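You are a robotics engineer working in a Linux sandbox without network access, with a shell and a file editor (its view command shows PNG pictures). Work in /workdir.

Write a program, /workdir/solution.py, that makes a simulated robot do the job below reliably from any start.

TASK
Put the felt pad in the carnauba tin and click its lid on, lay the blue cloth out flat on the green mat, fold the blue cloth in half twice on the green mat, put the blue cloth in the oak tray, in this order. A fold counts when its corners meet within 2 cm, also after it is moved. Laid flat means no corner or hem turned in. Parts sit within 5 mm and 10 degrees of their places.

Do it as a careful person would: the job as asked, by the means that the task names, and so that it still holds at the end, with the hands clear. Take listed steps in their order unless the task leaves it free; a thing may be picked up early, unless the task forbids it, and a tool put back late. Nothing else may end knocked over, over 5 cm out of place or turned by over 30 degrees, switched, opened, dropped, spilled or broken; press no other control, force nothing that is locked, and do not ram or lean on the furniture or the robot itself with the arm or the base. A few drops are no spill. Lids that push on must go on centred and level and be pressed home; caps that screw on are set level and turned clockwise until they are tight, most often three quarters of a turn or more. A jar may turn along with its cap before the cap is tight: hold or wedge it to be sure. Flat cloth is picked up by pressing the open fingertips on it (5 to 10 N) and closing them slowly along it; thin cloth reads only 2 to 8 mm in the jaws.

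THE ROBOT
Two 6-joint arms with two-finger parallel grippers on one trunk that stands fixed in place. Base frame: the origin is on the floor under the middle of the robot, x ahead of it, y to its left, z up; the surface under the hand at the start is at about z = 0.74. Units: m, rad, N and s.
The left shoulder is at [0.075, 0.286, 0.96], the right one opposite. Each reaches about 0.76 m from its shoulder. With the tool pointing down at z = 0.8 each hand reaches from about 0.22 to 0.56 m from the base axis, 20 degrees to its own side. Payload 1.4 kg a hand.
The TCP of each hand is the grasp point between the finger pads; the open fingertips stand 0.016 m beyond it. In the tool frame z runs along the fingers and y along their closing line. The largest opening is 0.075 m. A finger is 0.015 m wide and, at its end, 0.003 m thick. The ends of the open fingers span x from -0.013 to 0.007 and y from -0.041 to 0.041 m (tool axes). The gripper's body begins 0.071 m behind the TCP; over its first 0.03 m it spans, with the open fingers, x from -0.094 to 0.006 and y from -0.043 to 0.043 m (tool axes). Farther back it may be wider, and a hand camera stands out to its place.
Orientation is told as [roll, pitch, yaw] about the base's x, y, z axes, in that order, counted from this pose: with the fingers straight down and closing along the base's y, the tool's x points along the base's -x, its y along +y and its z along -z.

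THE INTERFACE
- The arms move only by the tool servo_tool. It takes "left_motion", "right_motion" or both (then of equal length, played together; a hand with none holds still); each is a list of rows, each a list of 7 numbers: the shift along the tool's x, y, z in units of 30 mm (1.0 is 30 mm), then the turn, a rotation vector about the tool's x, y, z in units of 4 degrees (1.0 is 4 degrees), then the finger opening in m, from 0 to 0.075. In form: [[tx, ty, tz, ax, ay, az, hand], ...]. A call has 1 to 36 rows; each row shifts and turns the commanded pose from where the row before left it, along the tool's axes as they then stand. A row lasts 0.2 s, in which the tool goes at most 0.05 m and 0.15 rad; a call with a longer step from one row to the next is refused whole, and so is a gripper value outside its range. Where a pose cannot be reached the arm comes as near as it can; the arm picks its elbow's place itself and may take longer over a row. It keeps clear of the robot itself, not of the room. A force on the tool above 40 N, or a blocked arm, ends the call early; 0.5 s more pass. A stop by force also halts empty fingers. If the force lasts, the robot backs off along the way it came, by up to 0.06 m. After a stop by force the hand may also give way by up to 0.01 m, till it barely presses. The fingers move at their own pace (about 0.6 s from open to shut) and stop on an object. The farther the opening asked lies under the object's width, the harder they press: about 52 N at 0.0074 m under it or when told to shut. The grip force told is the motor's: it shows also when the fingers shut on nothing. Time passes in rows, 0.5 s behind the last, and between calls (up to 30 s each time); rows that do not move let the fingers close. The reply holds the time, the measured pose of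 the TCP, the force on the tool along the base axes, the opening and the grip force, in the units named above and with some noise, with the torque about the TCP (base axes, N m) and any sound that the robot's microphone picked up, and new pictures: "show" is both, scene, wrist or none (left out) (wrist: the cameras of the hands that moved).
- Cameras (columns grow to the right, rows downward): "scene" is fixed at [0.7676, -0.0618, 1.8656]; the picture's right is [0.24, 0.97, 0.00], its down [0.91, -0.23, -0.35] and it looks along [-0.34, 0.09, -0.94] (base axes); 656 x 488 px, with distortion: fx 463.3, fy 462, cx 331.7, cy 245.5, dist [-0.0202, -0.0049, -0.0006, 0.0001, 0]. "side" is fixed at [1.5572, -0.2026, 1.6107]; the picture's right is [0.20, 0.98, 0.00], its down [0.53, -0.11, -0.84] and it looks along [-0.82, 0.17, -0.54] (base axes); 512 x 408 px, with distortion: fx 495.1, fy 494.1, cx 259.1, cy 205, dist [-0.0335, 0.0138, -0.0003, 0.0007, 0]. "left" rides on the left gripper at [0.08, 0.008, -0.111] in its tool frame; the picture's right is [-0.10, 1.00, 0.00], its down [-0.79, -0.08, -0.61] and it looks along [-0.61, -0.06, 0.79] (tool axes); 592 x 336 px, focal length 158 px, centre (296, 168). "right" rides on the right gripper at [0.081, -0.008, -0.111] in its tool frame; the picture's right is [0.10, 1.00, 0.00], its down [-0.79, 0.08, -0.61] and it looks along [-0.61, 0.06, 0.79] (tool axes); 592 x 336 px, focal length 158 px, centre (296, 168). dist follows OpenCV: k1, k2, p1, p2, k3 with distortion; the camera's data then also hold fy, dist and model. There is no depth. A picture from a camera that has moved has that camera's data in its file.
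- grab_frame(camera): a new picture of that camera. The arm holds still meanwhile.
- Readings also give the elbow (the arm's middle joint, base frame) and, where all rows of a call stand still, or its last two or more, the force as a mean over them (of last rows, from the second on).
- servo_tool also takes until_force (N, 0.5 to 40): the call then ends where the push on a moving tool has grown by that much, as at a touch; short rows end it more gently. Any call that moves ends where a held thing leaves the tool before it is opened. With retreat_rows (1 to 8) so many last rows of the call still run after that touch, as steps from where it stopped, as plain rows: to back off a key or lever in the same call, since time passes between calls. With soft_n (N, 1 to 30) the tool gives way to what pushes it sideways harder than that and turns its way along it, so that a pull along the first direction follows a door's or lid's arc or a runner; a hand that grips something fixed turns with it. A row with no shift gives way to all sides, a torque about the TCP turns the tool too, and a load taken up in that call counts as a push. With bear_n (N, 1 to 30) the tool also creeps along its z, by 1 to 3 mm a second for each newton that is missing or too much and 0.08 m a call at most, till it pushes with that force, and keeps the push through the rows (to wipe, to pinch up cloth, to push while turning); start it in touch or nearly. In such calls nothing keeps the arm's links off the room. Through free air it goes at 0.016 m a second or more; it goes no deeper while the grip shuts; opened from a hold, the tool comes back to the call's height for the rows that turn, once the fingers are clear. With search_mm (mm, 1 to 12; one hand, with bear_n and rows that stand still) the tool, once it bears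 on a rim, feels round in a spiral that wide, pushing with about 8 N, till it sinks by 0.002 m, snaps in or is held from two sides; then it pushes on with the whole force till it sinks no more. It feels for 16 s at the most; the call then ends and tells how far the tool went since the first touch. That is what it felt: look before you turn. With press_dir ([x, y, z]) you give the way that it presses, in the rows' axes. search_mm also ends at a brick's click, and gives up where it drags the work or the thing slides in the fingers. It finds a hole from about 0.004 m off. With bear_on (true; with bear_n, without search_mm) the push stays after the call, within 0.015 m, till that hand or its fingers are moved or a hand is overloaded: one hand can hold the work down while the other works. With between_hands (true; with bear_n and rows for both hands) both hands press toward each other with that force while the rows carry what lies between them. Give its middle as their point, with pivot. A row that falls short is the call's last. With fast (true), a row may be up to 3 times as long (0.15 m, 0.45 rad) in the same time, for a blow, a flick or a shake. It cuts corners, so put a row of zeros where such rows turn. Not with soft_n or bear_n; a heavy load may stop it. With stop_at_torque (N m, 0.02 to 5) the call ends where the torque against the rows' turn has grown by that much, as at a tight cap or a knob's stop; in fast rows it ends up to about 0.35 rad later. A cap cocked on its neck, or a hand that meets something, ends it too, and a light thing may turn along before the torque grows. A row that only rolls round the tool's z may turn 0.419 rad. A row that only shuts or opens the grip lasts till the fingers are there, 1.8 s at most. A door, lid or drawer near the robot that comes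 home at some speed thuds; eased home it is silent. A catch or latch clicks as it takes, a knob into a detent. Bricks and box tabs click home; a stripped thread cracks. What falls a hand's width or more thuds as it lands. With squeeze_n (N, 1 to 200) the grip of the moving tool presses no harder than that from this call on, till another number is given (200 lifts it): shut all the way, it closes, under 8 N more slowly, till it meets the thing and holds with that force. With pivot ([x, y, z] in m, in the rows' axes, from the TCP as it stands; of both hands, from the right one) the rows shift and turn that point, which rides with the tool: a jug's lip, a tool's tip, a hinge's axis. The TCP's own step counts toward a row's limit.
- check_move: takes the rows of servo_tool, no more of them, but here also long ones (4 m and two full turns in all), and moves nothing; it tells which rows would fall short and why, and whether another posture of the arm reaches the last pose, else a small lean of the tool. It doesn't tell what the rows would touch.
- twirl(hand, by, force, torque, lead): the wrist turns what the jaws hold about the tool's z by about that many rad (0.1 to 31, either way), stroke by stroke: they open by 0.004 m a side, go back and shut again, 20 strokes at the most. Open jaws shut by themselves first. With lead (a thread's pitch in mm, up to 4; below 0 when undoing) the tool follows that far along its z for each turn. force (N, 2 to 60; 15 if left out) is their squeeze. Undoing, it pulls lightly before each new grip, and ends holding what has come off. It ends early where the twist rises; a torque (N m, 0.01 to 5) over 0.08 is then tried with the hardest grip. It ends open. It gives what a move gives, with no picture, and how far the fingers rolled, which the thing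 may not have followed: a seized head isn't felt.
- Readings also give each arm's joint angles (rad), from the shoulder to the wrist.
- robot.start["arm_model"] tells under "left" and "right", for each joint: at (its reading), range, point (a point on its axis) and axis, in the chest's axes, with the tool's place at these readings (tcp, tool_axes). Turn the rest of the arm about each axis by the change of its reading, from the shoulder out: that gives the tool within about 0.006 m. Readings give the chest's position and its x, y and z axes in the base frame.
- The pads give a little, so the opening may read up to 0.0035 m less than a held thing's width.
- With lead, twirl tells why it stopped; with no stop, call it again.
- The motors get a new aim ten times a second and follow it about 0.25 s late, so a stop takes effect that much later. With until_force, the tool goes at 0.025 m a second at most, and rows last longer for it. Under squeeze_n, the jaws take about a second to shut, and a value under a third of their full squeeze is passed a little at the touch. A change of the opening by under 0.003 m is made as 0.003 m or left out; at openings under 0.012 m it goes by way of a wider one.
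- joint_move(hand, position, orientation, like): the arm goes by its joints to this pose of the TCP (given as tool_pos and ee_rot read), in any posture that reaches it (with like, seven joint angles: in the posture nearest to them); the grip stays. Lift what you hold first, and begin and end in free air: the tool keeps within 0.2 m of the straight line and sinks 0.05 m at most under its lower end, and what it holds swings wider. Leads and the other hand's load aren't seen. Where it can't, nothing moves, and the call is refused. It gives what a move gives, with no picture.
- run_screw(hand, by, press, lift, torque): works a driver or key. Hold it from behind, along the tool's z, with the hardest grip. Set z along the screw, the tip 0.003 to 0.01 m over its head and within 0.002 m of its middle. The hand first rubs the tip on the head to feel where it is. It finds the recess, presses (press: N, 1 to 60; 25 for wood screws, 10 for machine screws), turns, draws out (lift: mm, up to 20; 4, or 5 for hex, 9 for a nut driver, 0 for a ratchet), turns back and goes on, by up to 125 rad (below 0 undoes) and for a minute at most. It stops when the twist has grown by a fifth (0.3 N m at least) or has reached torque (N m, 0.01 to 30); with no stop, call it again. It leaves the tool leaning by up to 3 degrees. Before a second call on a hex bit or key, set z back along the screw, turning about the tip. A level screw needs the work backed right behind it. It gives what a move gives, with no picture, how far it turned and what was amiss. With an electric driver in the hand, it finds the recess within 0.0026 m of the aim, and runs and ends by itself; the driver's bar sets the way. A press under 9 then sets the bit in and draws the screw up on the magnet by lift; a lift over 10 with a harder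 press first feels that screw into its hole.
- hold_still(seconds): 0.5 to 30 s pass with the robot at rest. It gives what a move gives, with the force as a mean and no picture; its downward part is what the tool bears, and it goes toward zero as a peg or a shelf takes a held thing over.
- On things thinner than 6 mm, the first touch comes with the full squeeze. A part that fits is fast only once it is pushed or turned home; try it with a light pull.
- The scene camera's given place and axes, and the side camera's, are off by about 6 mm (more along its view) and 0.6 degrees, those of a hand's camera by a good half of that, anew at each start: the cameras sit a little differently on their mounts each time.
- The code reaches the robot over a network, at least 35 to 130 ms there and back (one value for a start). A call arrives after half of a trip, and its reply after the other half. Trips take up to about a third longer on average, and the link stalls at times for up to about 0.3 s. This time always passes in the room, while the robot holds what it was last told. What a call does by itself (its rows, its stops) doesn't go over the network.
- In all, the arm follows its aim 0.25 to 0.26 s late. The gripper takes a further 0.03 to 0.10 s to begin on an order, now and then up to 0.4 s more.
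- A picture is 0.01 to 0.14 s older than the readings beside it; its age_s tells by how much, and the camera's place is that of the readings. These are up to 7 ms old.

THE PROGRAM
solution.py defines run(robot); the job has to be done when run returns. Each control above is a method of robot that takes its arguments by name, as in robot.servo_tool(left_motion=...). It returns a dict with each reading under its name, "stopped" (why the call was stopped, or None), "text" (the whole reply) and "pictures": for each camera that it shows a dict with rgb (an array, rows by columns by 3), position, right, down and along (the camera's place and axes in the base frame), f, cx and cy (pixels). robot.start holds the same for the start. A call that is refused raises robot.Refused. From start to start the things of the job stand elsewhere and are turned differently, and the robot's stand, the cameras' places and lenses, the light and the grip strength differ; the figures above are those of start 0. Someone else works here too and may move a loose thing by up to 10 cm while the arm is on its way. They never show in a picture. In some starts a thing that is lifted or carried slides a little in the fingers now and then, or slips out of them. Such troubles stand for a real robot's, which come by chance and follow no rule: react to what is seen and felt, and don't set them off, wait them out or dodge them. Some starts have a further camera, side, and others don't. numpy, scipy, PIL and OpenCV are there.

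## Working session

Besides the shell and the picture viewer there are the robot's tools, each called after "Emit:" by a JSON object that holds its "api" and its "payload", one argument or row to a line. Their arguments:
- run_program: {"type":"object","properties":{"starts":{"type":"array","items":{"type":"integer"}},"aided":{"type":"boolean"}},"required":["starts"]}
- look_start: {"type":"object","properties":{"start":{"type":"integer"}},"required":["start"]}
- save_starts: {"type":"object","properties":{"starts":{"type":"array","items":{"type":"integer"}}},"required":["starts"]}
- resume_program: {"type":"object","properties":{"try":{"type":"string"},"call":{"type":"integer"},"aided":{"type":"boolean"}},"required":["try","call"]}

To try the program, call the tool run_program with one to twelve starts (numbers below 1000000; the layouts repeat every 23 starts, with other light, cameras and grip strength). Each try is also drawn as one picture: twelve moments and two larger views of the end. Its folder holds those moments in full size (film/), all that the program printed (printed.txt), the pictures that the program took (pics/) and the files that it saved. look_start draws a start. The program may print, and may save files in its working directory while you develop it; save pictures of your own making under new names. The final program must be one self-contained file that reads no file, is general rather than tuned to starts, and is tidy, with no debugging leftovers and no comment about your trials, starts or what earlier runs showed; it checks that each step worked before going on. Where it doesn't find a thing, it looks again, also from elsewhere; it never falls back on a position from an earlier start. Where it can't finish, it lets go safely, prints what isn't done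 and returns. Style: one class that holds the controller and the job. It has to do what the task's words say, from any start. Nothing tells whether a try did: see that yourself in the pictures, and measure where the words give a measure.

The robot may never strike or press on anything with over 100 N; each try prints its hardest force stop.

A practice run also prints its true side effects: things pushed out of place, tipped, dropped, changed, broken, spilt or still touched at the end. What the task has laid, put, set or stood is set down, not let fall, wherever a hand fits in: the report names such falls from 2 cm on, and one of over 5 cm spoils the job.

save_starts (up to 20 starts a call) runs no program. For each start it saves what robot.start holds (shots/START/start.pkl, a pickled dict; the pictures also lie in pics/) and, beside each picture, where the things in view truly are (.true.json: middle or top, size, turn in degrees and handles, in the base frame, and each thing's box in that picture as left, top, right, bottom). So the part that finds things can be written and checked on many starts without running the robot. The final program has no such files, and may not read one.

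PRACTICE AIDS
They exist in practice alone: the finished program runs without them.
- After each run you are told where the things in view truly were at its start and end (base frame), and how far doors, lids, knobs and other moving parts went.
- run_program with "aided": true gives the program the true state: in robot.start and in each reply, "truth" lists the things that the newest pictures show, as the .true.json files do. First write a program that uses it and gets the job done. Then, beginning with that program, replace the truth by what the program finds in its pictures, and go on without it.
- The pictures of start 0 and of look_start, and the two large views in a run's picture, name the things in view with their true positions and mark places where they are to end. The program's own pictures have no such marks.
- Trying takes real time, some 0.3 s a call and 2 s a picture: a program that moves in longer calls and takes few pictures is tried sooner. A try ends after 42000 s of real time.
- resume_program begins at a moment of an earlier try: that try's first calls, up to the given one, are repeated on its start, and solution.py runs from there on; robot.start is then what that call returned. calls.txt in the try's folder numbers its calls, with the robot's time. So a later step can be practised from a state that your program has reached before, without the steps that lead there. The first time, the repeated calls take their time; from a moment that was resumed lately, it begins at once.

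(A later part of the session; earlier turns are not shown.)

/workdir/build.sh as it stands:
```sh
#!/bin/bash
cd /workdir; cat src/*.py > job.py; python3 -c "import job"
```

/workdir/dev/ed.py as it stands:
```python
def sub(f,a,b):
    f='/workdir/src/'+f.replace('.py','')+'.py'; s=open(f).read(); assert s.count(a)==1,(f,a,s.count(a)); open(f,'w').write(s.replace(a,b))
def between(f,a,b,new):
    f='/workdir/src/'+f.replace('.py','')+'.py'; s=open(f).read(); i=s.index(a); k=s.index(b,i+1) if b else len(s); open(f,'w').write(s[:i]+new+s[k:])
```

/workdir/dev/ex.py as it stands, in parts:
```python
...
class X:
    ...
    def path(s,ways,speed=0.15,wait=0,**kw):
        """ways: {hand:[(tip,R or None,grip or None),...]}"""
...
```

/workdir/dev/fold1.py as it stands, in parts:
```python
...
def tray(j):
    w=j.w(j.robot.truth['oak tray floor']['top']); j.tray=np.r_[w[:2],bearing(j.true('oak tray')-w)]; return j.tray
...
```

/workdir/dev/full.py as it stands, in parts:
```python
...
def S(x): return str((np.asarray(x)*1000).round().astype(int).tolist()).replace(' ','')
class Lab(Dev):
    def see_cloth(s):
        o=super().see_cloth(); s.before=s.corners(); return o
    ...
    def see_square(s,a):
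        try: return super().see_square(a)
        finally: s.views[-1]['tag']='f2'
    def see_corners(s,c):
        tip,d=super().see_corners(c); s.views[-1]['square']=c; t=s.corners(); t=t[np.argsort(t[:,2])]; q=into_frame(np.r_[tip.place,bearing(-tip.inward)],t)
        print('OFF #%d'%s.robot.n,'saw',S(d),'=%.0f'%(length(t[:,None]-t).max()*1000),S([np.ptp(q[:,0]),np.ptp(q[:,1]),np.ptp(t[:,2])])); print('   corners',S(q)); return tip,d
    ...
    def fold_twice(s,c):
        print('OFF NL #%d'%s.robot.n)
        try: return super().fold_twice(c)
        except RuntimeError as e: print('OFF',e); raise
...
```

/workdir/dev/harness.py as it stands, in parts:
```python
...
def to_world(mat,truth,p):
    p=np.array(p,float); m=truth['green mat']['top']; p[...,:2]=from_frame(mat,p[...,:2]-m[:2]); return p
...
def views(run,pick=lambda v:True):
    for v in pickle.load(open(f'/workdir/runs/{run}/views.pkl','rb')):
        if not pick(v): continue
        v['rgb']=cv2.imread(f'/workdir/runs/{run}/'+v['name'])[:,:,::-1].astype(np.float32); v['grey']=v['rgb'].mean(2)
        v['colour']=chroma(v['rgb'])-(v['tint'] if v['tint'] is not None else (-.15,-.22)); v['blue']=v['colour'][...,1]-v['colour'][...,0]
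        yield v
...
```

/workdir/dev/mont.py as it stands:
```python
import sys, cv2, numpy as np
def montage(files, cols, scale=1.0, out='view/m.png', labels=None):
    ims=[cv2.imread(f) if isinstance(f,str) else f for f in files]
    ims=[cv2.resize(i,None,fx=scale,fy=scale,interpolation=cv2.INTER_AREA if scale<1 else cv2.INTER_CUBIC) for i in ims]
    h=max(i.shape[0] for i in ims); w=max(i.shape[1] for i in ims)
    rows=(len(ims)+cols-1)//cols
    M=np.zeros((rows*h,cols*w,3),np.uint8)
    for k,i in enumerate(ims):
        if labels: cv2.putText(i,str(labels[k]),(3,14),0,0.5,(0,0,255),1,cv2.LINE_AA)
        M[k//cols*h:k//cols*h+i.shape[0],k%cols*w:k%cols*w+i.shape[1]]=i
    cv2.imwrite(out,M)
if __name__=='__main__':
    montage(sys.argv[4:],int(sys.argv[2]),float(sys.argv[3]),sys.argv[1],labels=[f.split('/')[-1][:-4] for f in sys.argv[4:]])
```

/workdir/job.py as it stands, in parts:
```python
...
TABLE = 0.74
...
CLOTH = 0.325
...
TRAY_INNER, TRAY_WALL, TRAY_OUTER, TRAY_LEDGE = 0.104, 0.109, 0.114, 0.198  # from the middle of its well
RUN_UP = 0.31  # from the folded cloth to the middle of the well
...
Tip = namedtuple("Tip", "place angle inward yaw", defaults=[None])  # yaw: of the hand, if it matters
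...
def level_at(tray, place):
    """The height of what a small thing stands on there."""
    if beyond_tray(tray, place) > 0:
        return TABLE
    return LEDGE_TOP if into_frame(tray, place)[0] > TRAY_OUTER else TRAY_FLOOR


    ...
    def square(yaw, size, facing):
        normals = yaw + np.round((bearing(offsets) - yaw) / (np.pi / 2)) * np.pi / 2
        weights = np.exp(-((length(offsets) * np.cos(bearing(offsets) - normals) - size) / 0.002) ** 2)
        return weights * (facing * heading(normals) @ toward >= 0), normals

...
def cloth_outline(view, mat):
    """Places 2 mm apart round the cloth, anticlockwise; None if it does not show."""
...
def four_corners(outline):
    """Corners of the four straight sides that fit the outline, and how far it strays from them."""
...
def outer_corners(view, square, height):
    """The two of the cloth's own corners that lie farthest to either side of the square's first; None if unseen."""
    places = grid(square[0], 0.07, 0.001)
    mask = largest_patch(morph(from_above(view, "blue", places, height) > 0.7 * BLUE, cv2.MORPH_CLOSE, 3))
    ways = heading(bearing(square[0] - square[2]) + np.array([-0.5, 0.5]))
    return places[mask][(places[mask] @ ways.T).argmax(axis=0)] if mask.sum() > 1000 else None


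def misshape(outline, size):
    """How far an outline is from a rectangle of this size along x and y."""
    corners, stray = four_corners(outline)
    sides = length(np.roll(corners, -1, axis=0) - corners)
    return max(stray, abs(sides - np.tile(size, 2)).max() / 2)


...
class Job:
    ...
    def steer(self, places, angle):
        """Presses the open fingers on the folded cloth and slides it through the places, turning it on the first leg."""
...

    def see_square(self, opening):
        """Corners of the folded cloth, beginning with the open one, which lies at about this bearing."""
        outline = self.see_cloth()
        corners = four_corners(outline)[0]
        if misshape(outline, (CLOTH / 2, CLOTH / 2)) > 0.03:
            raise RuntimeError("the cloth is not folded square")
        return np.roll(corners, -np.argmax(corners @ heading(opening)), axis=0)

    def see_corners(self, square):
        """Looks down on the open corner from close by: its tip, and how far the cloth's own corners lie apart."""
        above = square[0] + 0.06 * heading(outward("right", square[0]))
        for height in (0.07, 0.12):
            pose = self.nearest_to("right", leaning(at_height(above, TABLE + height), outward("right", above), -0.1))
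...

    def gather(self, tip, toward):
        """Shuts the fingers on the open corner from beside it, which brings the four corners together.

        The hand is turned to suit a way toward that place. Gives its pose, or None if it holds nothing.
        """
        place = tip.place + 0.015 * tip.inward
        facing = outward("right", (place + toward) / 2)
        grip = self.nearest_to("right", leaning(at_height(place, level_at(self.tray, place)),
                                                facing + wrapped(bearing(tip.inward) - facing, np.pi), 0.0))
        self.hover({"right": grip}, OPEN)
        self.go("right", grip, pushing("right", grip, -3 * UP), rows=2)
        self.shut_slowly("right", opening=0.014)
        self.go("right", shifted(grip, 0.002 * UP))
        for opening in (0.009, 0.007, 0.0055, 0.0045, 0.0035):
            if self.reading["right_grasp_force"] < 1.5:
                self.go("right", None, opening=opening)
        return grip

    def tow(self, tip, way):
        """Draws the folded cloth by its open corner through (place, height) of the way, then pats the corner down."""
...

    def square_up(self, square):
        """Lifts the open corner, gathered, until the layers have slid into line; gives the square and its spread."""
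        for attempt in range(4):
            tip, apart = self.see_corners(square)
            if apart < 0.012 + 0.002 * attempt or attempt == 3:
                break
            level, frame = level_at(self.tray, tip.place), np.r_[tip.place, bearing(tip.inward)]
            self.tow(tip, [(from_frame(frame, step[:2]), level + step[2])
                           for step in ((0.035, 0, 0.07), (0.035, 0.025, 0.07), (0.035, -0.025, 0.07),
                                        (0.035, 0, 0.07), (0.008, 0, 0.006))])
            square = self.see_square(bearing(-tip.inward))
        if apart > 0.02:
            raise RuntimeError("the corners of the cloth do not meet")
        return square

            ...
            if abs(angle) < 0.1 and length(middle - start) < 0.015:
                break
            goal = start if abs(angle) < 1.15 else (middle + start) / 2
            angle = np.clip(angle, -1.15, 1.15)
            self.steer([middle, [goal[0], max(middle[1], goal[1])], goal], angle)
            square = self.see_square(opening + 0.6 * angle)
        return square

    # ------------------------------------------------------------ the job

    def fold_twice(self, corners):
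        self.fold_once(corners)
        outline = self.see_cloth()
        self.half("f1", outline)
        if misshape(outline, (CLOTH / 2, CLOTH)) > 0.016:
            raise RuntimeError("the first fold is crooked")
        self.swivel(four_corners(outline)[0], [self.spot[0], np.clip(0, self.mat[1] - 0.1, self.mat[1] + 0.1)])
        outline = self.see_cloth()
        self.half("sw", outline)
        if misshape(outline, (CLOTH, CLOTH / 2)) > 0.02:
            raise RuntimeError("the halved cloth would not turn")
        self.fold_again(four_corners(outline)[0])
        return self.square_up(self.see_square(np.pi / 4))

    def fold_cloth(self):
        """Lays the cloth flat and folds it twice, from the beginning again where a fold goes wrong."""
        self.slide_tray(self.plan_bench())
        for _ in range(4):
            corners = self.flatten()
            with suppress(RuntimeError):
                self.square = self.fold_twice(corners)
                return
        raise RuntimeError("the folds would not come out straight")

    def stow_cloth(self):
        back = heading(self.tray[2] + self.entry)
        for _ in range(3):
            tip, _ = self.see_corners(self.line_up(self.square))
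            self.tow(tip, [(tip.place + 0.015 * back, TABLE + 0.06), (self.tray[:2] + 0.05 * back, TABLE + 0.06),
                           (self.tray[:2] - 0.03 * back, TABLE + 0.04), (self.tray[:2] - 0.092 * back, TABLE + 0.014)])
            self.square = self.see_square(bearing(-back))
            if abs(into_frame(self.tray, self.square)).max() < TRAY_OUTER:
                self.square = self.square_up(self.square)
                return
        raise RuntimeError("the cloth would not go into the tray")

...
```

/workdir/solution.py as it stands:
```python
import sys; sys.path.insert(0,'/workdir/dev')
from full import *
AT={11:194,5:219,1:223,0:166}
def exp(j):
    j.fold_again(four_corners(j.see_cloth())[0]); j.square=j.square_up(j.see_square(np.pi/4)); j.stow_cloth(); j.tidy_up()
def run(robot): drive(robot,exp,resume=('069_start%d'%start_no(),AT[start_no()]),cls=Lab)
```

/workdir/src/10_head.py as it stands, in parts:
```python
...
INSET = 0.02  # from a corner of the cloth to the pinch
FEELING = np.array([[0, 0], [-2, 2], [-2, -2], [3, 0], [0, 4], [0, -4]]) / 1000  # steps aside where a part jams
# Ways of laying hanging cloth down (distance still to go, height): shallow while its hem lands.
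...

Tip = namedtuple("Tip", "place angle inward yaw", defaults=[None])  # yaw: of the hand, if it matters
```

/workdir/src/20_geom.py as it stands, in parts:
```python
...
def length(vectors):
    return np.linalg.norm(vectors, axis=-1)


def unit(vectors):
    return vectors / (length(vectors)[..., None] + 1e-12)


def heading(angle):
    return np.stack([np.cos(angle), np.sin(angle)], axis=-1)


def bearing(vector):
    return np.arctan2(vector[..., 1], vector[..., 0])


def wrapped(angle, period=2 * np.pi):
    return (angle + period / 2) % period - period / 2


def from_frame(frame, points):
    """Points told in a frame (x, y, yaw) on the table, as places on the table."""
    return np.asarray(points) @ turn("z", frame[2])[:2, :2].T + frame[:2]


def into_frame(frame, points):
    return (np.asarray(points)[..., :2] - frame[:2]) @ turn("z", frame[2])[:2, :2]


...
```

```bash
cd /workdir; cat src/42_cloth_vision.py; cat dev/full.py; cat dev/harness.py
```

```text
# ---------------------------------------------------------------- the cloth in pictures

def cloth_outline(view, mat):
    """Places 2 mm apart round the cloth, anticlockwise; None if it does not show."""
    places = grid(mat[:2] + [0.0, 0.05], 0.6, 0.002)
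    blue = (from_above(view, "blue", places, TABLE + 0.003) > BLUE) & (into_frame(mat, places)[..., 0] > -MAT / 2 - 0.05)
    mask = largest_patch(morph(morph(blue, cv2.MORPH_OPEN, 1), cv2.MORPH_CLOSE, 5))
    if mask.sum() < 1000:
        return None
    line = ndimage.gaussian_filter1d(outlines(mask)[0], 1.5, axis=0, mode="wrap")
    line = places[0, 0] + 0.002 * line[:, ::-1]
    along = np.cumsum(length(line - np.roll(line, 1, axis=0)))
    steps = np.arange(0, along[-1], 0.002)
    return np.stack([np.interp(steps, along, part, period=along[-1]) for part in line.T], axis=-1)


def spread_of(outline):
    """The share of the cloth's area that its outline covers."""
    return cv2.contourArea(outline.astype(np.float32)) / CLOTH ** 2


def tips_of(outline):
    """Where the outline juts out: place, inner angle and the way inward."""
    ahead = unit(np.roll(outline, -20, axis=0) - np.roll(outline, -4, axis=0))
    behind = unit(np.roll(outline, 20, axis=0) - np.roll(outline, 4, axis=0))
    angles = (bearing(behind) - bearing(ahead)) % (2 * np.pi)
    chords = length(np.roll(outline, -14, axis=0) - np.roll(outline, 14, axis=0))
    sharpest = (chords == ndimage.minimum_filter1d(chords, 21, mode="wrap")) & (angles < 2.6)
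    return [Tip(outline[index], angles[index], heading(bearing(ahead[index]) + angles[index] / 2))
            for index in np.flatnonzero(sharpest)]


def near_any(tip, places):
    return any(length(tip.place - place) < 0.06 for place in places)


def pairs_of(outline, spent):
    """Pairs of tips for the two hands, with how unlike neighbouring corners they are, the likeliest first.

    Tips at places that are spent count less. Each pair tells whether the cloth lies beyond it.
    """
    pairs = []
    for left, right in permutations(tips_of(outline), 2):
        hem, bulge = left.place - right.place, aside(left.place, right.place, outline)
        if abs(bearing(hem) - np.pi / 2) < 1.3 and 0.18 < length(hem) < 1.12 * CLOTH:
            flaws = (abs(length(hem) - CLOTH) + min(bulge.max(), -bulge.min()) + 0.01 * (bulge.mean() < 0)
                     + 0.04 * (abs(left.angle - np.pi / 2) + abs(right.angle - np.pi / 2))
                     + 0.02 * (near_any(left, spent) + near_any(right, spent)) ** 3)
            pairs.append((flaws, {"left": left, "right": right}, bulge.mean() > 0))
    return sorted(pairs, key=lambda pair: pair[0])


def four_corners(outline):
    """Corners of the four straight sides that fit the outline, and how far it strays from them."""
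    box = cv2.boxPoints(cv2.minAreaRect(outline.astype(np.float32) * 1000)) / 1000
    corners = box[np.argsort(bearing(box - box.mean(axis=0)))].astype(float)
    corners = np.roll(corners, -np.argmax([unit(second - first)[0] for first, second in sides_of(corners)]), axis=0)
    for _ in range(3):
        gaps = abs(np.array([aside(first, second, outline) for first, second in sides_of(corners)]))
        lines = []
        for side in range(4):
            points = outline[gaps.argmin(axis=0) == side].astype(np.float32) * 1000
            if len(points) < 10:
                return corners, CLOTH
            dx, dy, x, y = cv2.fitLine(points, cv2.DIST_L1, 0, 0.01, 0.01).ravel()
            lines.append([dy, -dx, (dx * y - dy * x) / 1000])
        crossings = np.cross(np.roll(lines, 1, axis=0), lines)
        if abs(crossings[:, 2]).min() < 0.5:
            return corners, CLOTH
        corners = (crossings[:, :2] / crossings[:, 2:]).astype(float)
    return corners, max(gaps.min(axis=0).max(), 0.7 * length(outline[:, None] - corners).min(axis=0).max())


def corner_tip(corners, index):
    ways = unit(corners[[index - 1, (index + 1) % 4]] - corners[index])
    return Tip(corners[index], np.pi / 2, unit(ways.sum(axis=0)))


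def side_middle(view, first, second):
    """The middle of a side of the cloth: at the woven stripe next to halfway, where one shows."""
    middle, along = (first + second) / 2, unit(second - first)
    steps, depths = np.arange(-0.024, 0.0241, 0.001), np.linspace(0.008, 0.03, 12)
    places = middle + steps[:, None, None] * along + depths[:, None] * heading(bearing(along) + np.pi / 2)
    light = sample(view["rgb"][..., 0], project(view, at_height(places, TABLE + 0.004))).mean(axis=1)
    light = ndimage.gaussian_filter1d(light, 2)
    return middle + steps[light.argmax()] * along * (light.max() > 1.15 * np.median(light))


def halving_line(view, corners):
    """A tip for each hand at the middles of the left and right sides, such that the hands face each other."""
    right, left = side_middle(view, *corners[:2]), side_middle(view, *corners[2:])
    across = unit(right - left)
    return {"left": Tip(left, np.pi, across, bearing(across)), "right": Tip(right, np.pi, -across, bearing(-across))}


def hem_stripe(view, mat, near):
    """Where the stripe next to a place ends at the cloth's left hem."""
    outline = cloth_outline(view, mat)
    close = [] if outline is None else outline[(abs(outline - near) < [0.015, 0.035]).all(axis=1)]
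    place = np.array([near[0], np.median(close[:, 1]) if len(close) else near[1]])
    return side_middle(view, place + [0.05, 0], place - [0.05, 0])


def outer_corners(view, square, height):
    """The two of the cloth's own corners that lie farthest to either side of the square's first; None if unseen."""
    places = grid(square[0], 0.07, 0.001)
    mask = largest_patch(morph(from_above(view, "blue", places, height) > 0.7 * BLUE, cv2.MORPH_CLOSE, 3))
    ways = heading(bearing(square[0] - square[2]) + np.array([-0.5, 0.5]))
    return places[mask][(places[mask] @ ways.T).argmax(axis=0)] if mask.sum() > 1000 else None


def misshape(outline, size):
    """How far an outline is from a rectangle of this size along x and y."""
    corners, stray = four_corners(outline)
    sides = length(np.roll(corners, -1, axis=0) - corners)
    return max(stray, abs(sides - np.tile(size, 2)).max() / 2)


from harness import *
def run_no(): return int(os.path.basename(os.getcwd())[:3])
def S(x): return str((np.asarray(x)*1000).round().astype(int).tolist()).replace(' ','')
class Lab(Dev):
    def see_cloth(s):
        o=super().see_cloth(); s.before=s.corners(); return o
    def order(s): a=s.before; return np.lexsort((a[:,2] if np.ptp(a[:,1])<.15 else a[:,1],a[:,0]>a[:,0].mean()))
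    def mark(s,tag):
        s.look('left',tag); print('OFF hang',S(length(s.corners()-s.tip('left'))[s.order()]))
    def laid(s,o,last):
        m=misshape(o,(CLOTH,CLOTH)); c=at_height(four_corners(o)[0],TABLE+.002); s.views[-1]['tag']='alSH'[int(last)]
        print('OFF','alSH'[int(last)]+(S(m) if m<.2 else '')+(S(length(c[:,None]-s.corners()).min(1)) if m<.03 else ''))
    def half(s,tag,o):
        s.views[-1]['tag']=tag; t=s.corners(); D=length(t[:,None]-t)
        pr=sorted([(a,b) if t[a,2]>t[b,2] else (b,a) for a in range(4) for b in range(a) if D[a,b]<.12],key=lambda p:-t[p[0],1])
        print('OFF',tag,'#%d'%s.robot.n,S([t[a]-t[b] for a,b in pr]) if tag=='f1' else '','m'+S(min(misshape(o,(CLOTH/2,CLOTH)),misshape(o,(CLOTH,CLOTH/2)))))
    def scoop_hems(s,*a):
        r=super().scoop_hems(*a); print('OFF w%.1f g%.0f'%(s.width('left')*1000,s.reading['left_grasp_force'])); return r
    def see_square(s,a):
        try: return super().see_square(a)
        finally: s.views[-1]['tag']='f2'
    def see_corners(s,c):
        tip,d=super().see_corners(c); s.views[-1]['square']=c; t=s.corners(); t=t[np.argsort(t[:,2])]; q=into_frame(np.r_[tip.place,bearing(-tip.inward)],t)
        print('OFF #%d'%s.robot.n,'saw',S(d),'=%.0f'%(length(t[:,None]-t).max()*1000),S([np.ptp(q[:,0]),np.ptp(q[:,1]),np.ptp(t[:,2])])); print('   corners',S(q)); return tip,d
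    def put_lid_on(s):
        super().put_lid_on(); print('OFF t%d'%s.robot.t,S(s.true('carnauba tin lid')-s.true('carnauba wax tin')))
    def fold_twice(s,c):
        print('OFF NL #%d'%s.robot.n)
        try: return super().fold_twice(c)
        except RuntimeError as e: print('OFF',e); raise
    def stow_cloth(s): print('OFF STOW #%d'%s.robot.n); super().stow_cloth(); print('OFF DONE t%d'%s.robot.t)
import sys, os, time, pickle, copy, traceback, shutil, re
sys.path[:0]=['/workdir','/workdir/dev']
import job
from job import *
np.set_printoptions(precision=3,suppress=True,linewidth=220)
class Spy:
    def __init__(s,robot): s.r=robot; s.start=robot.start; s.Refused=robot.Refused; s.n=0; s.truth={}; s.take(robot.start); s.job=None; s.states={}; s.t=robot.start.get('time_s',0)
    def take(s,r):
        for t in r.get('truth') or []: s.truth[t['name']+(' floor' if t['name']=='oak tray' and 'top' in t else '')]=t
    def __getattr__(s,name):
        def f(**kw):
            if s.job: s.states[s.n]={k:(v if k=='gripper' else copy.deepcopy(v)) for k,v in s.job.__dict__.items() if k not in('robot','views','scene')}
            t=time.time(); r=getattr(s.r,name)(**kw); s.n+=1; s.take(r)
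            if name in('servo_tool','joint_move'):
                j=s.job; j.note(r); who=[f.name for f in traceback.extract_stack()[:-1] if f.name not in('play','move','go','travel')][-1]
                extra=[l for l in r['text'].split('\n') if 'reach' in l or not re.match(r'(left|right)[_ ]|time_s|chest|stopped in',l)]
                print(f"#{s.n} t{r['time_s']:.0f}+{r['time_s']-s.t:.1f} {who}",*[f"{h[0]}{j.tip(h)} F{np.round(r[h+'_wrist_force']).astype(int)} w{r[h+'_gripper_width']*1000:.1f} g{r[h+'_grasp_force']:.0f}" for h in SIDE if h+'_motion' in kw or kw.get('hand')==h],(r['stopped'] or '')[:175],*extra)
                s.t=r['time_s']
            return r
        return f
class Dev(Job):
    def __init__(s,robot,state=None):
        spy=Spy(robot); s.views=[]
        if state is None: super().__init__(spy)
        else: s.__dict__.update(state); s.robot=spy
        spy.job=s
    def look(s,camera,tag=None):
        v=super().look(camera); tag=tag or traceback.extract_stack()[-2].name
        name=f'v/{s.robot.n:03d}_{camera}_{tag}.png'; os.makedirs('v',exist_ok=True); cv2.imwrite(name,v['rgb'][:,:,::-1].astype(np.uint8))
        s.views.append(dict({k:x for k,x in v.items() if k not in('rgb','grey','colour','blue')},name=name,n=s.robot.n,camera=camera,tag=tag,tint=s.tint[camera],truth=copy.deepcopy(s.robot.truth),mat=s.mat,tray=s.tray,hands={h:s.pose(h) for h in SIDE},widths={h:s.width(h) for h in SIDE}))
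        return v
    def snap(s,tag,*cams):
        for c in cams:
            try: s.look(c,tag)
            except s.robot.Refused: pass
        if 'blue cloth' in s.robot.truth: print('   ',tag,s.corners().round(3).tolist(),s.robot.truth['blue cloth'].get('lies_open'),s.robot.truth['blue cloth']['top_z'])
    def w(s,p): return to_world(s.mat,s.robot.truth,p)
    def corners(s): return s.w(s.robot.truth['blue cloth']['own_corners'])
    def true(s,name): return s.w(s.robot.truth[name]['centre'])
    def fit_arm(s,hand,views):
        t=time.process_time(); r=super().fit_arm(hand,views); print('fit',hand,'px',r,'cpu %.1f'%(time.process_time()-t),((s.errors[hand]-USUAL_ERRORS)/ERROR_SPREAD).round(1)); return r
def to_world(mat,truth,p):
    p=np.array(p,float); m=truth['green mat']['top']; p[...,:2]=from_frame(mat,p[...,:2]-m[:2]); return p
def start_no(): return int(re.search(r'start(\d+)',os.getcwd()).group(1))
def drive(robot,fn,resume=None,cls=Dev):
    out=sys.stdout; sys.stdout=open('log.txt','w',buffering=1); shutil.copy('/workdir/job.py','job_used.py'); t=time.time()
    j=cls(robot,state_at(*resume) if resume else None); msg=None
    if resume: j.robot.n=resume[1]
    try: msg=fn(j)
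    except Exception as e: traceback.print_exc(file=sys.stdout); msg='EXC '+repr(e)
    finally:
        j.robot.states[j.robot.n]={k:v for k,v in j.__dict__.items() if k not in('robot','views','scene')}
        pickle.dump(j.views,open('views.pkl','wb')); pickle.dump(j.robot.states,open('states.pkl','wb')); print('RESULT',msg); sys.stdout=out
    print(msg or '','real %.0f cpu %.0f'%(time.time()-t,time.process_time()))
def views(run,pick=lambda v:True):
    for v in pickle.load(open(f'/workdir/runs/{run}/views.pkl','rb')):
        if not pick(v): continue
        v['rgb']=cv2.imread(f'/workdir/runs/{run}/'+v['name'])[:,:,::-1].astype(np.float32); v['grey']=v['rgb'].mean(2)
        v['colour']=chroma(v['rgb'])-(v['tint'] if v['tint'] is not None else (-.15,-.22)); v['blue']=v['colour'][...,1]-v['colour'][...,0]
        yield v
def top(v,middle,reach,step=0.001,z=TABLE):
    return np.nan_to_num(sample(v['rgb'],project(v,at_height(grid(middle,reach,step),z))))[:,:,::-1].astype(np.uint8).copy()
def offline(run,n):
    j=Job.__new__(Job); j.__dict__.update(state_at(run,n)); return j
def state_at(run,n):
    S=pickle.load(open(f'/workdir/runs/{run}/states.pkl','rb')); return dict(dict(grips={}),**S[n])|dict(aim=S[n-1]['aim'],opening=S[n-1]['opening'])
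```

```bash
cd /workdir/dev; python3 - <<'E'
from ed import *
sub('10_head','FEELING = ','SCOOP = 0.02  # how far a finger goes under the hems\nFEELING = ')
E
cd ..; ./build.sh; cat dev/of.py; cat dev/gv.py
```

```text
import sys,glob,os
for a in sys.argv[1:]:
  for p in sorted(glob.glob(f'/workdir/runs/{a}' if '_' in a else f'/workdir/runs/{a}_*'),key=lambda p:int(p.split('start')[1])):
    r=os.path.basename(p); print(r[:3]+'/'+r.split('start')[1],' | '.join(l[4:].strip() for l in open(p+'/log.txt') if l.startswith(('OFF','RESULT EXC','Stopped'))).replace('| NL','\n   '))
# rows of wrist crops + scene close-ups: gv.py regex cols size runs...
import sys; sys.path.insert(0,'/workdir/dev')
from harness import *
from mont import montage
def close(v,S,reach=None):
    c=to_world(v['mat'],v['truth'],v['truth']['blue cloth']['own_corners']) if 'blue cloth' in v['truth'] else []; o=cloth_outline(v,v['mat'])
    if o is None: o=rectangle(v['mat'],.6)
    m=(o.min(0)+o.max(0))/2; r=reach or np.ptp(o,axis=0).max()/2+.02
    im=top(v,m,r,2*r/(S-1))[:S,:S].copy()
    for p in c: cv2.circle(im,tuple(int(x) for x in ((p[:2]-m+r)/(2*r)*S)[::-1]),2,(0,0,255),-1)
    return im
def cell(v,S): return close(v,S) if v['camera']=='scene' else cv2.resize(v['rgb'][60:220,216:376,::-1].astype(np.uint8),(S,S),interpolation=cv2.INTER_CUBIC)
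if __name__=='__main__':
    S=int(sys.argv[3]); L=[(cell(v,S),f"{r[:3]}/{r.split('start')[1]}:{v['n']}") for r in sys.argv[4:] for v in views(r,lambda v:re.fullmatch(sys.argv[1],v['tag']))]
    montage([x[0] for x in L],int(sys.argv[2]),1,labels=[x[1] for x in L])
```

Emit:
{"api": "resume_program", "payload": {
  "try": "069_start5",
  "call": 219,
  "aided": true
}}

```text
start 5: the program ran to its end; ended at 510 s after 37 calls; force stops 0; side effects: none; picture: runs/095_start5/film.png
truly, at the start (base frame, m): felt pad middle [0.456, -0.479, 0.757], turned -21.0 degrees; carnauba tin lid middle [0.469, -0.628, 0.765], turned -111.0 degrees; blue cloth middle [0.556, 0.204, 0.76], its own corners [[0.527, 0.264, 0.741], [0.475, 0.183, 0.753], [0.625, 0.195, 0.741], [0.6, 0.32, 0.741]], 22% lying open; green mat top [0.52, -0.13, 0.74], turned -90.0 degrees; oak tray top [0.483, -0.466, 0.748], turned -21.0 degrees; carnauba wax tin middle [0.38, -0.594, 0.769], turned -21.0 degrees; oak tray middle [0.468, -0.505, 0.756], turned -21.0 degrees
truly, at the end (base frame, m): carnauba tin lid middle [0.422, -0.594, 0.787], turned -72.0 degrees; blue cloth middle [0.411, -0.026, 0.745], its own corners [[0.501, 0.039, 0.751], [0.496, 0.045, 0.745], [0.512, 0.025, 0.747], [0.487, 0.046, 0.741]], 27% lying open; green mat top [0.52, -0.13, 0.74], turned -90.0 degrees; oak tray top [0.523, -0.465, 0.748], turned -21.0 degrees
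EXC RuntimeError('the corners of the cloth were not found') real 226 cpu 1
```

```bash
cd /workdir; python3 dev/of.py 095
```

```text
095/5 w3.1 g4 | hang [157,145,130,137] | LT EXC RuntimeError('the corners of the cloth were not found')
```

```bash
cd /workdir; tail -22 runs/095_start5/log.txt | cut -c1-220; ls runs/095_start5/v; python3 - <<'E'
import sys; sys.path.insert(0,'dev')
from harness import *
from mont import montage
V=list(views('095_start5'))
montage([v['rgb'][:,:,::-1].astype(np.uint8) for v in V[-2:]],2,1)
E
```

```text
#249 t496+1.0 sweep r[ 0.342 -0.091  0.755] F[0 0 0] w23.8 g0 
#250 t497+1.0 sweep r[ 0.325 -0.095  0.796] F[ 0  1 -2] w23.8 g0 
#251 t502+5.4 park l[0.18  0.549 0.978] F[ 0 -1  1] w75.0 g0 r[ 0.184 -0.55   0.971] F[-1  1 -1] w74.5 g0 
#253 t508+5.7 see_corners r[0.56  0.078 0.823] F[0 0 0] w74.5 g0 
#255 t510+1.9 see_corners r[0.558 0.075 0.862] F[0 2 0] w74.5 g0 
Traceback (most recent call last):
  File "/workdir/dev/harness.py", line 49, in drive
    try: msg=fn(j)
             ~~^^^
  File "solution.py", line 5, in exp
    j.fold_again(four_corners(j.see_cloth())[0]); j.square=j.square_up(j.see_square(np.pi/4)); j.stow_cloth(); j.tidy_up()
                                                           ~~~~~~~~~~~^^^^^^^^^^^^^^^^^^^^^^^
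  File "/workdir/job.py", line 1484, in square_up
    tip, apart = self.see_corners(square)
                 ~~~~~~~~~~~~~~~~^^^^^^^^
  File "/workdir/dev/full.py", line 23, in see_corners
    tip,d=super().see_corners(c); s.views[-1]['square']=c; t=s.corners(); t=t[np.argsort(t[:,2])]; q=into_frame(np.r_[tip.place,bearing(-tip.inward)],t)
          ~~~~~~~~~~~~~~~~~~~^^^
  File "/workdir/job.py", line 1448, in see_corners
    raise RuntimeError("the corners of the cloth were not found")
RuntimeError: the corners of the cloth were not found
RESULT EXC RuntimeError('the corners of the cloth were not found')
220_scene_see_cloth.png
231_scene_scoop_hems.png
243_left_hang.png
252_scene_see_cloth.png
254_right_see_corners.png
256_right_see_corners.png
```

View /workdir/view/m.png

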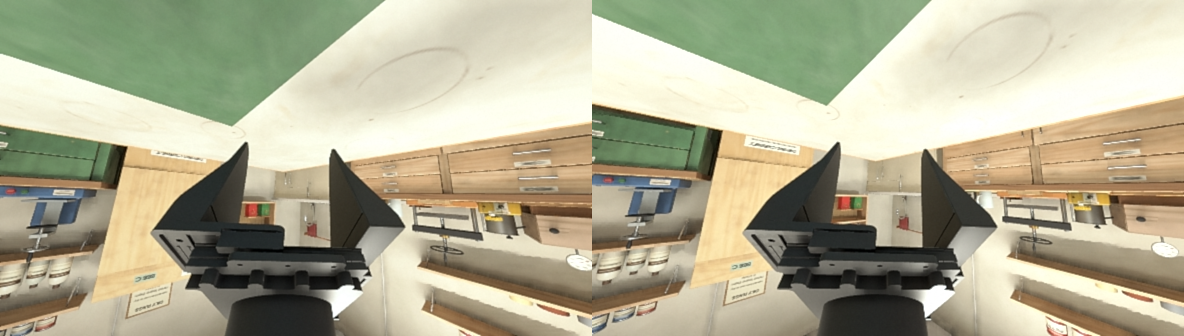

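```bash
cd /workdir; cat > dev/spr.py <<'E'
import sys,glob; sys.path.insert(0,'/workdir/dev')
from harness import *
L=[]; seen=[]
for p in sorted(glob.glob('/workdir/runs/0[789]*_start*')):
    r=os.path.basename(p)
    if int(r[:3])<76 or not os.path.exists(p+'/views.pkl'): continue
    def pick(v):
        if v['camera']!='scene' or 'blue cloth' not in v['truth']: return False
        t=np.array(v['truth']['blue cloth']['own_corners']); return length(t[:,None]-t).max()<.06 and t[:,2].max()<.78 and min(abs(h[1,3]) for h in v['hands'].values())>.4
    for v in views(r,pick):
        t=to_world(v['mat'],v['truth'],v['truth']['blue cloth']['own_corners'])
        if any(abs(t-u).max()<.002 for u in seen): continue
        seen.append(t); L.append((r,v['n']))
pickle.dump(L,open('/workdir/dev/squares.pkl','wb')); print(len(L))
for r,n in L:
    v=next(views(r,lambda v:v['n']==n)); t=to_world(v['mat'],v['truth'],v['truth']['blue cloth']['own_corners'])
    o=cloth_outline(v,v['mat']); c=four_corners(o)[0]; c=np.roll(c,-np.argmin(length(c-t[:,:2].mean(0))),0)
    e=outer_corners(v,c,TABLE+.004); q=into_frame(np.r_[c[0],bearing(c[0]-c[2])],t)
    print(r,n,'m%.0f'%(1000*misshape(o,(CLOTH/2,CLOTH/2))),'saw %.0f'%(1000*length(e[0]-e[1])),'true %.0f'%(1000*length(t[:,None]-t).max()),(np.r_[np.ptp(q,axis=0),np.ptp(t[:,2])]*1000).round())
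E
python3 dev/spr.py
```

```text
22
077_start11 229 m14 saw 41 true 33 [ 7. 33. 10.]
078_start11 227 m10 saw 32 true 28 [ 6. 27. 12.]
079_start5 250 m18 saw 50 true 59 [19. 56.  4.]
081_start0 196 m11 saw 28 true 25 [ 6. 22. 11.]
082_start5 249 m23 saw 50 true 47 [ 8. 46.  8.]
083_start1 252 m8 saw 22 true 24 [ 7. 23. 12.]
084_start5 260 m12 saw 29 true 22 [ 9. 20. 12.]
085_start1 263 m17 saw 45 true 39 [ 8. 38. 15.]
086_start5 270 m12 saw 34 true 32 [ 7. 32.  9.]
087_start1 272 m4 saw 15 true 21 [ 5. 17. 19.]
090_start5 270 m7 saw 32 true 27 [14. 24. 13.]
090_start5 288 m11 saw 6 true 27 [17. 20. 19.]
091_start1 273 m5 saw 18 true 22 [ 4. 10. 21.]
091_start1 292 m25 saw 14 true 18 [11. 11. 17.]
092_start1 258 m8 saw 26 true 24 [ 7. 23. 12.]
092_start1 264 m8 saw 28 true 25 [ 7. 24. 12.]
092_start1 276 m6 saw 29 true 23 [11. 17. 18.]
092_start1 289 m5 saw 12 true 22 [11. 17. 12.]
093_start11 233 m12 saw 35 true 27 [ 5. 27. 11.]
093_start11 252 m8 saw 9 true 19 [ 6. 13. 18.]
093_start11 258 m4 saw 16 true 12 [ 8. 11.  8.]
095_start5 252 m13 saw 31 true 33 [ 8. 32. 10.]
```

```bash
cd /workdir/dev; python3 - <<'E'
from ed import *
between('70_cloth','    def see_square(self','    def gather(self','''    def see_square(self, opening):
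        """Finds the folded cloth, whose open corner lies at about this bearing from its middle."""
        outline = self.see_cloth()
        if misshape(outline, (CLOTH / 2, CLOTH / 2)) > 0.03:
            raise RuntimeError("the cloth is not folded square")
        corners = four_corners(outline)[0]
        corners = np.roll(corners, -np.argmax(corners @ heading(opening)), axis=0)
        ends = outer_corners(self.scene, corners, level_at(self.tray, corners[0]) + 0.004)
        tip = Tip(ends.mean(axis=0), np.pi / 2, unit(corners[2] - ends.mean(axis=0)))
        self.square = Square(corners, tip, length(ends[0] - ends[1]))

''')
between('70_cloth','    def square_up(self','    # ------------------------------------------------------------ the job','''    def square_up(self):
        """Lifts the open corner, gathered, until the layers have slid into line."""
        for within in (0.015, 0.017, 0.019):
            if self.square.apart < within:
                return
            tip = self.square.tip
            level, frame = level_at(self.tray, tip.place), np.r_[tip.place, bearing(tip.inward)]
            self.tow(tip, [(from_frame(frame, step[:2]), level + step[2])
                           for step in ((0.035, 0, 0.07), (0.035, 0.025, 0.07), (0.035, -0.025, 0.07),
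                                        (0.035, 0, 0.07), (0.008, 0, 0.006))])
            self.see_square(bearing(-tip.inward))
        if self.square.apart > 0.023:
            raise RuntimeError("the corners of the cloth do not meet")

    def line_up(self):
        """Slides and turns the folded cloth, a little at a time, until it points at the tray's corner."""
        way = self.tray[2] + self.entry
        start = self.tray[:2] + RUN_UP * heading(way)
        for _ in range(7):
            middle, opening = self.square.corners.mean(axis=0), bearing(-self.square.tip.inward)
            angle = wrapped(way + np.pi - opening)
            if abs(angle) < 0.1 and length(middle - start) < 0.015:
                break
            goal = start if abs(angle) < 1.15 else (middle + start) / 2
            angle = np.clip(angle, -1.15, 1.15)
            self.steer([middle, [goal[0], max(middle[1], goal[1])], goal], angle)
            self.see_square(opening + 0.6 * angle)

''')
sub('70_cloth','        return self.square_up(self.see_square(np.pi / 4))','        self.see_square(np.pi / 4)\n        self.square_up()')
sub('70_cloth','                self.square = self.fold_twice(corners)\n                return','                return self.fold_twice(corners)')
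sub('70_cloth','            tip, _ = self.see_corners(self.line_up(self.square))\n','            self.line_up()\n            tip = self.square.tip\n')
sub('70_cloth','''            self.square = self.see_square(bearing(-back))
            if abs(into_frame(self.tray, self.square)).max() < TRAY_OUTER:
                self.square = self.square_up(self.square)
                return
''','''            self.see_square(bearing(-back))
            if abs(into_frame(self.tray, self.square.corners)).max() < TRAY_OUTER:
                return self.square_up()
''')
sub('42_cloth_vision',"of the square's first; None if unseen.","of the square's first.")
sub('42_cloth_vision',".argmax(axis=0)] if mask.sum() > 1000 else None",".argmax(axis=0)]")
sub('10_head','Tip = namedtuple','Square = namedtuple("Square", "corners tip apart")  # the folded cloth, its open corner, and the spread there\nTip = namedtuple')
s=open('full.py').read()
a=s.index('    def see_square'); b=s.index('    def put_lid_on')
s=s[:a]+'''    def see_square(s,a):
        try: super().see_square(a)
        finally: s.views[-1]['tag']='f2'
        _,tip,d=s.square; t=s.corners(); t=t[np.argsort(t[:,2])]; q=into_frame(np.r_[tip.place,bearing(-tip.inward)],t)
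        print('OFF #%d'%s.robot.n,traceback.extract_stack()[-2].name[:2],'saw',S(d),'=%.0f'%(length(t[:,None]-t).max()*1000),S([np.ptp(q[:,0]),np.ptp(q[:,1]),np.ptp(t[:,2])])); print('   corners',S(q),S(t[:,2]-TABLE))
'''+s[b:]
open('full.py','w').write(s)
E
cd ..; ./build.sh; sed -i 's/j.square=j.square_up(j.see_square(np.pi\/4))/j.see_square(np.pi\/4); j.square_up()/' solution.py
```

```text
(no output)
```

Emit:
{"api": "resume_program", "payload": {
  "try": "069_start5",
  "call": 219,
  "aided": true
}}

```text
start 5: the program ran to its end; ended at 665 s after 109 calls; force stops 0; side effects: none; picture: runs/096_start5/film.png
truly, at the start (base frame, m): felt pad middle [0.456, -0.479, 0.757], turned -21.0 degrees; carnauba tin lid middle [0.469, -0.628, 0.765], turned -111.0 degrees; blue cloth middle [0.556, 0.204, 0.76], its own corners [[0.527, 0.264, 0.741], [0.475, 0.183, 0.753], [0.625, 0.195, 0.741], [0.6, 0.32, 0.741]], 22% lying open; green mat top [0.52, -0.13, 0.74], turned -90.0 degrees; oak tray top [0.483, -0.466, 0.748], turned -21.0 degrees; carnauba wax tin middle [0.38, -0.594, 0.769], turned -21.0 degrees; oak tray middle [0.468, -0.505, 0.756], turned -21.0 degrees
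truly, at the end (base frame, m): carnauba tin lid middle [0.388, -0.597, 0.787], turned -72.0 degrees; blue cloth middle [0.491, -0.463, 0.753], its own corners [[0.544, -0.564, 0.759], [0.539, -0.562, 0.75], [0.527, -0.553, 0.751], [0.536, -0.559, 0.749]], 26% lying open; green mat top [0.52, -0.13, 0.74], turned -90.0 degrees; oak tray top [0.49, -0.469, 0.748], turned -21.0 degrees; carnauba wax tin middle [0.388, -0.597, 0.769], turned -12.0 degrees; oak tray middle [0.475, -0.508, 0.756], turned -21.0 degrees
 real 614 cpu 4
```

```bash
cd /workdir; python3 dev/of.py 096; python3 dev/gv.py 'scoop_hems|hang|f2' 7 190 096_start5
```

```text
096/5 w2.5 g43 | hang [157,145,129,134] | #247 ex saw 35 =33 [7,31,10] | #265 sq saw 24 =21 [15,13,10] | #283 sq saw 8 =31 [19,22,10] | STOW #283 | #289 li saw 12 =29 [17,20,12] | #295 li saw 10 =28 [15,20,13] | #314 st saw 7 =22 [17,10,10] | DONE t648
```

View /workdir/view/m.png

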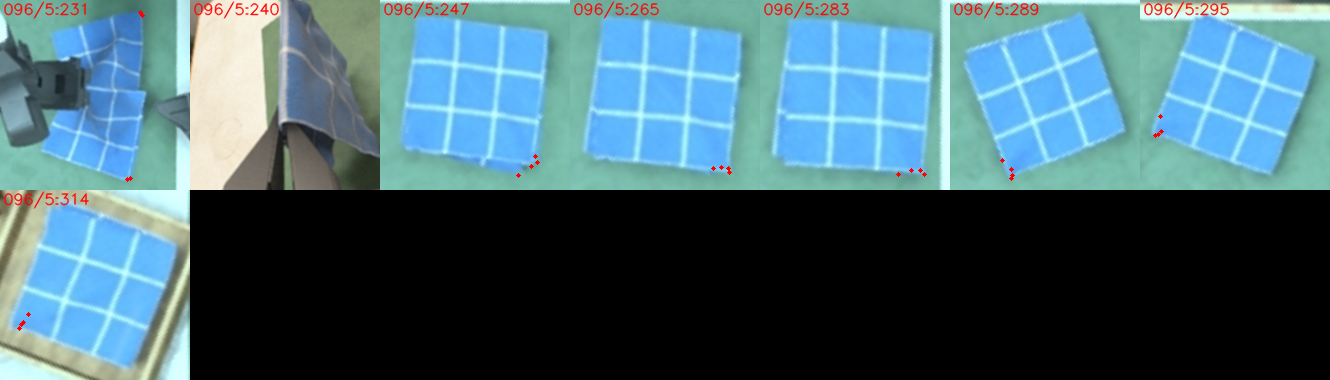

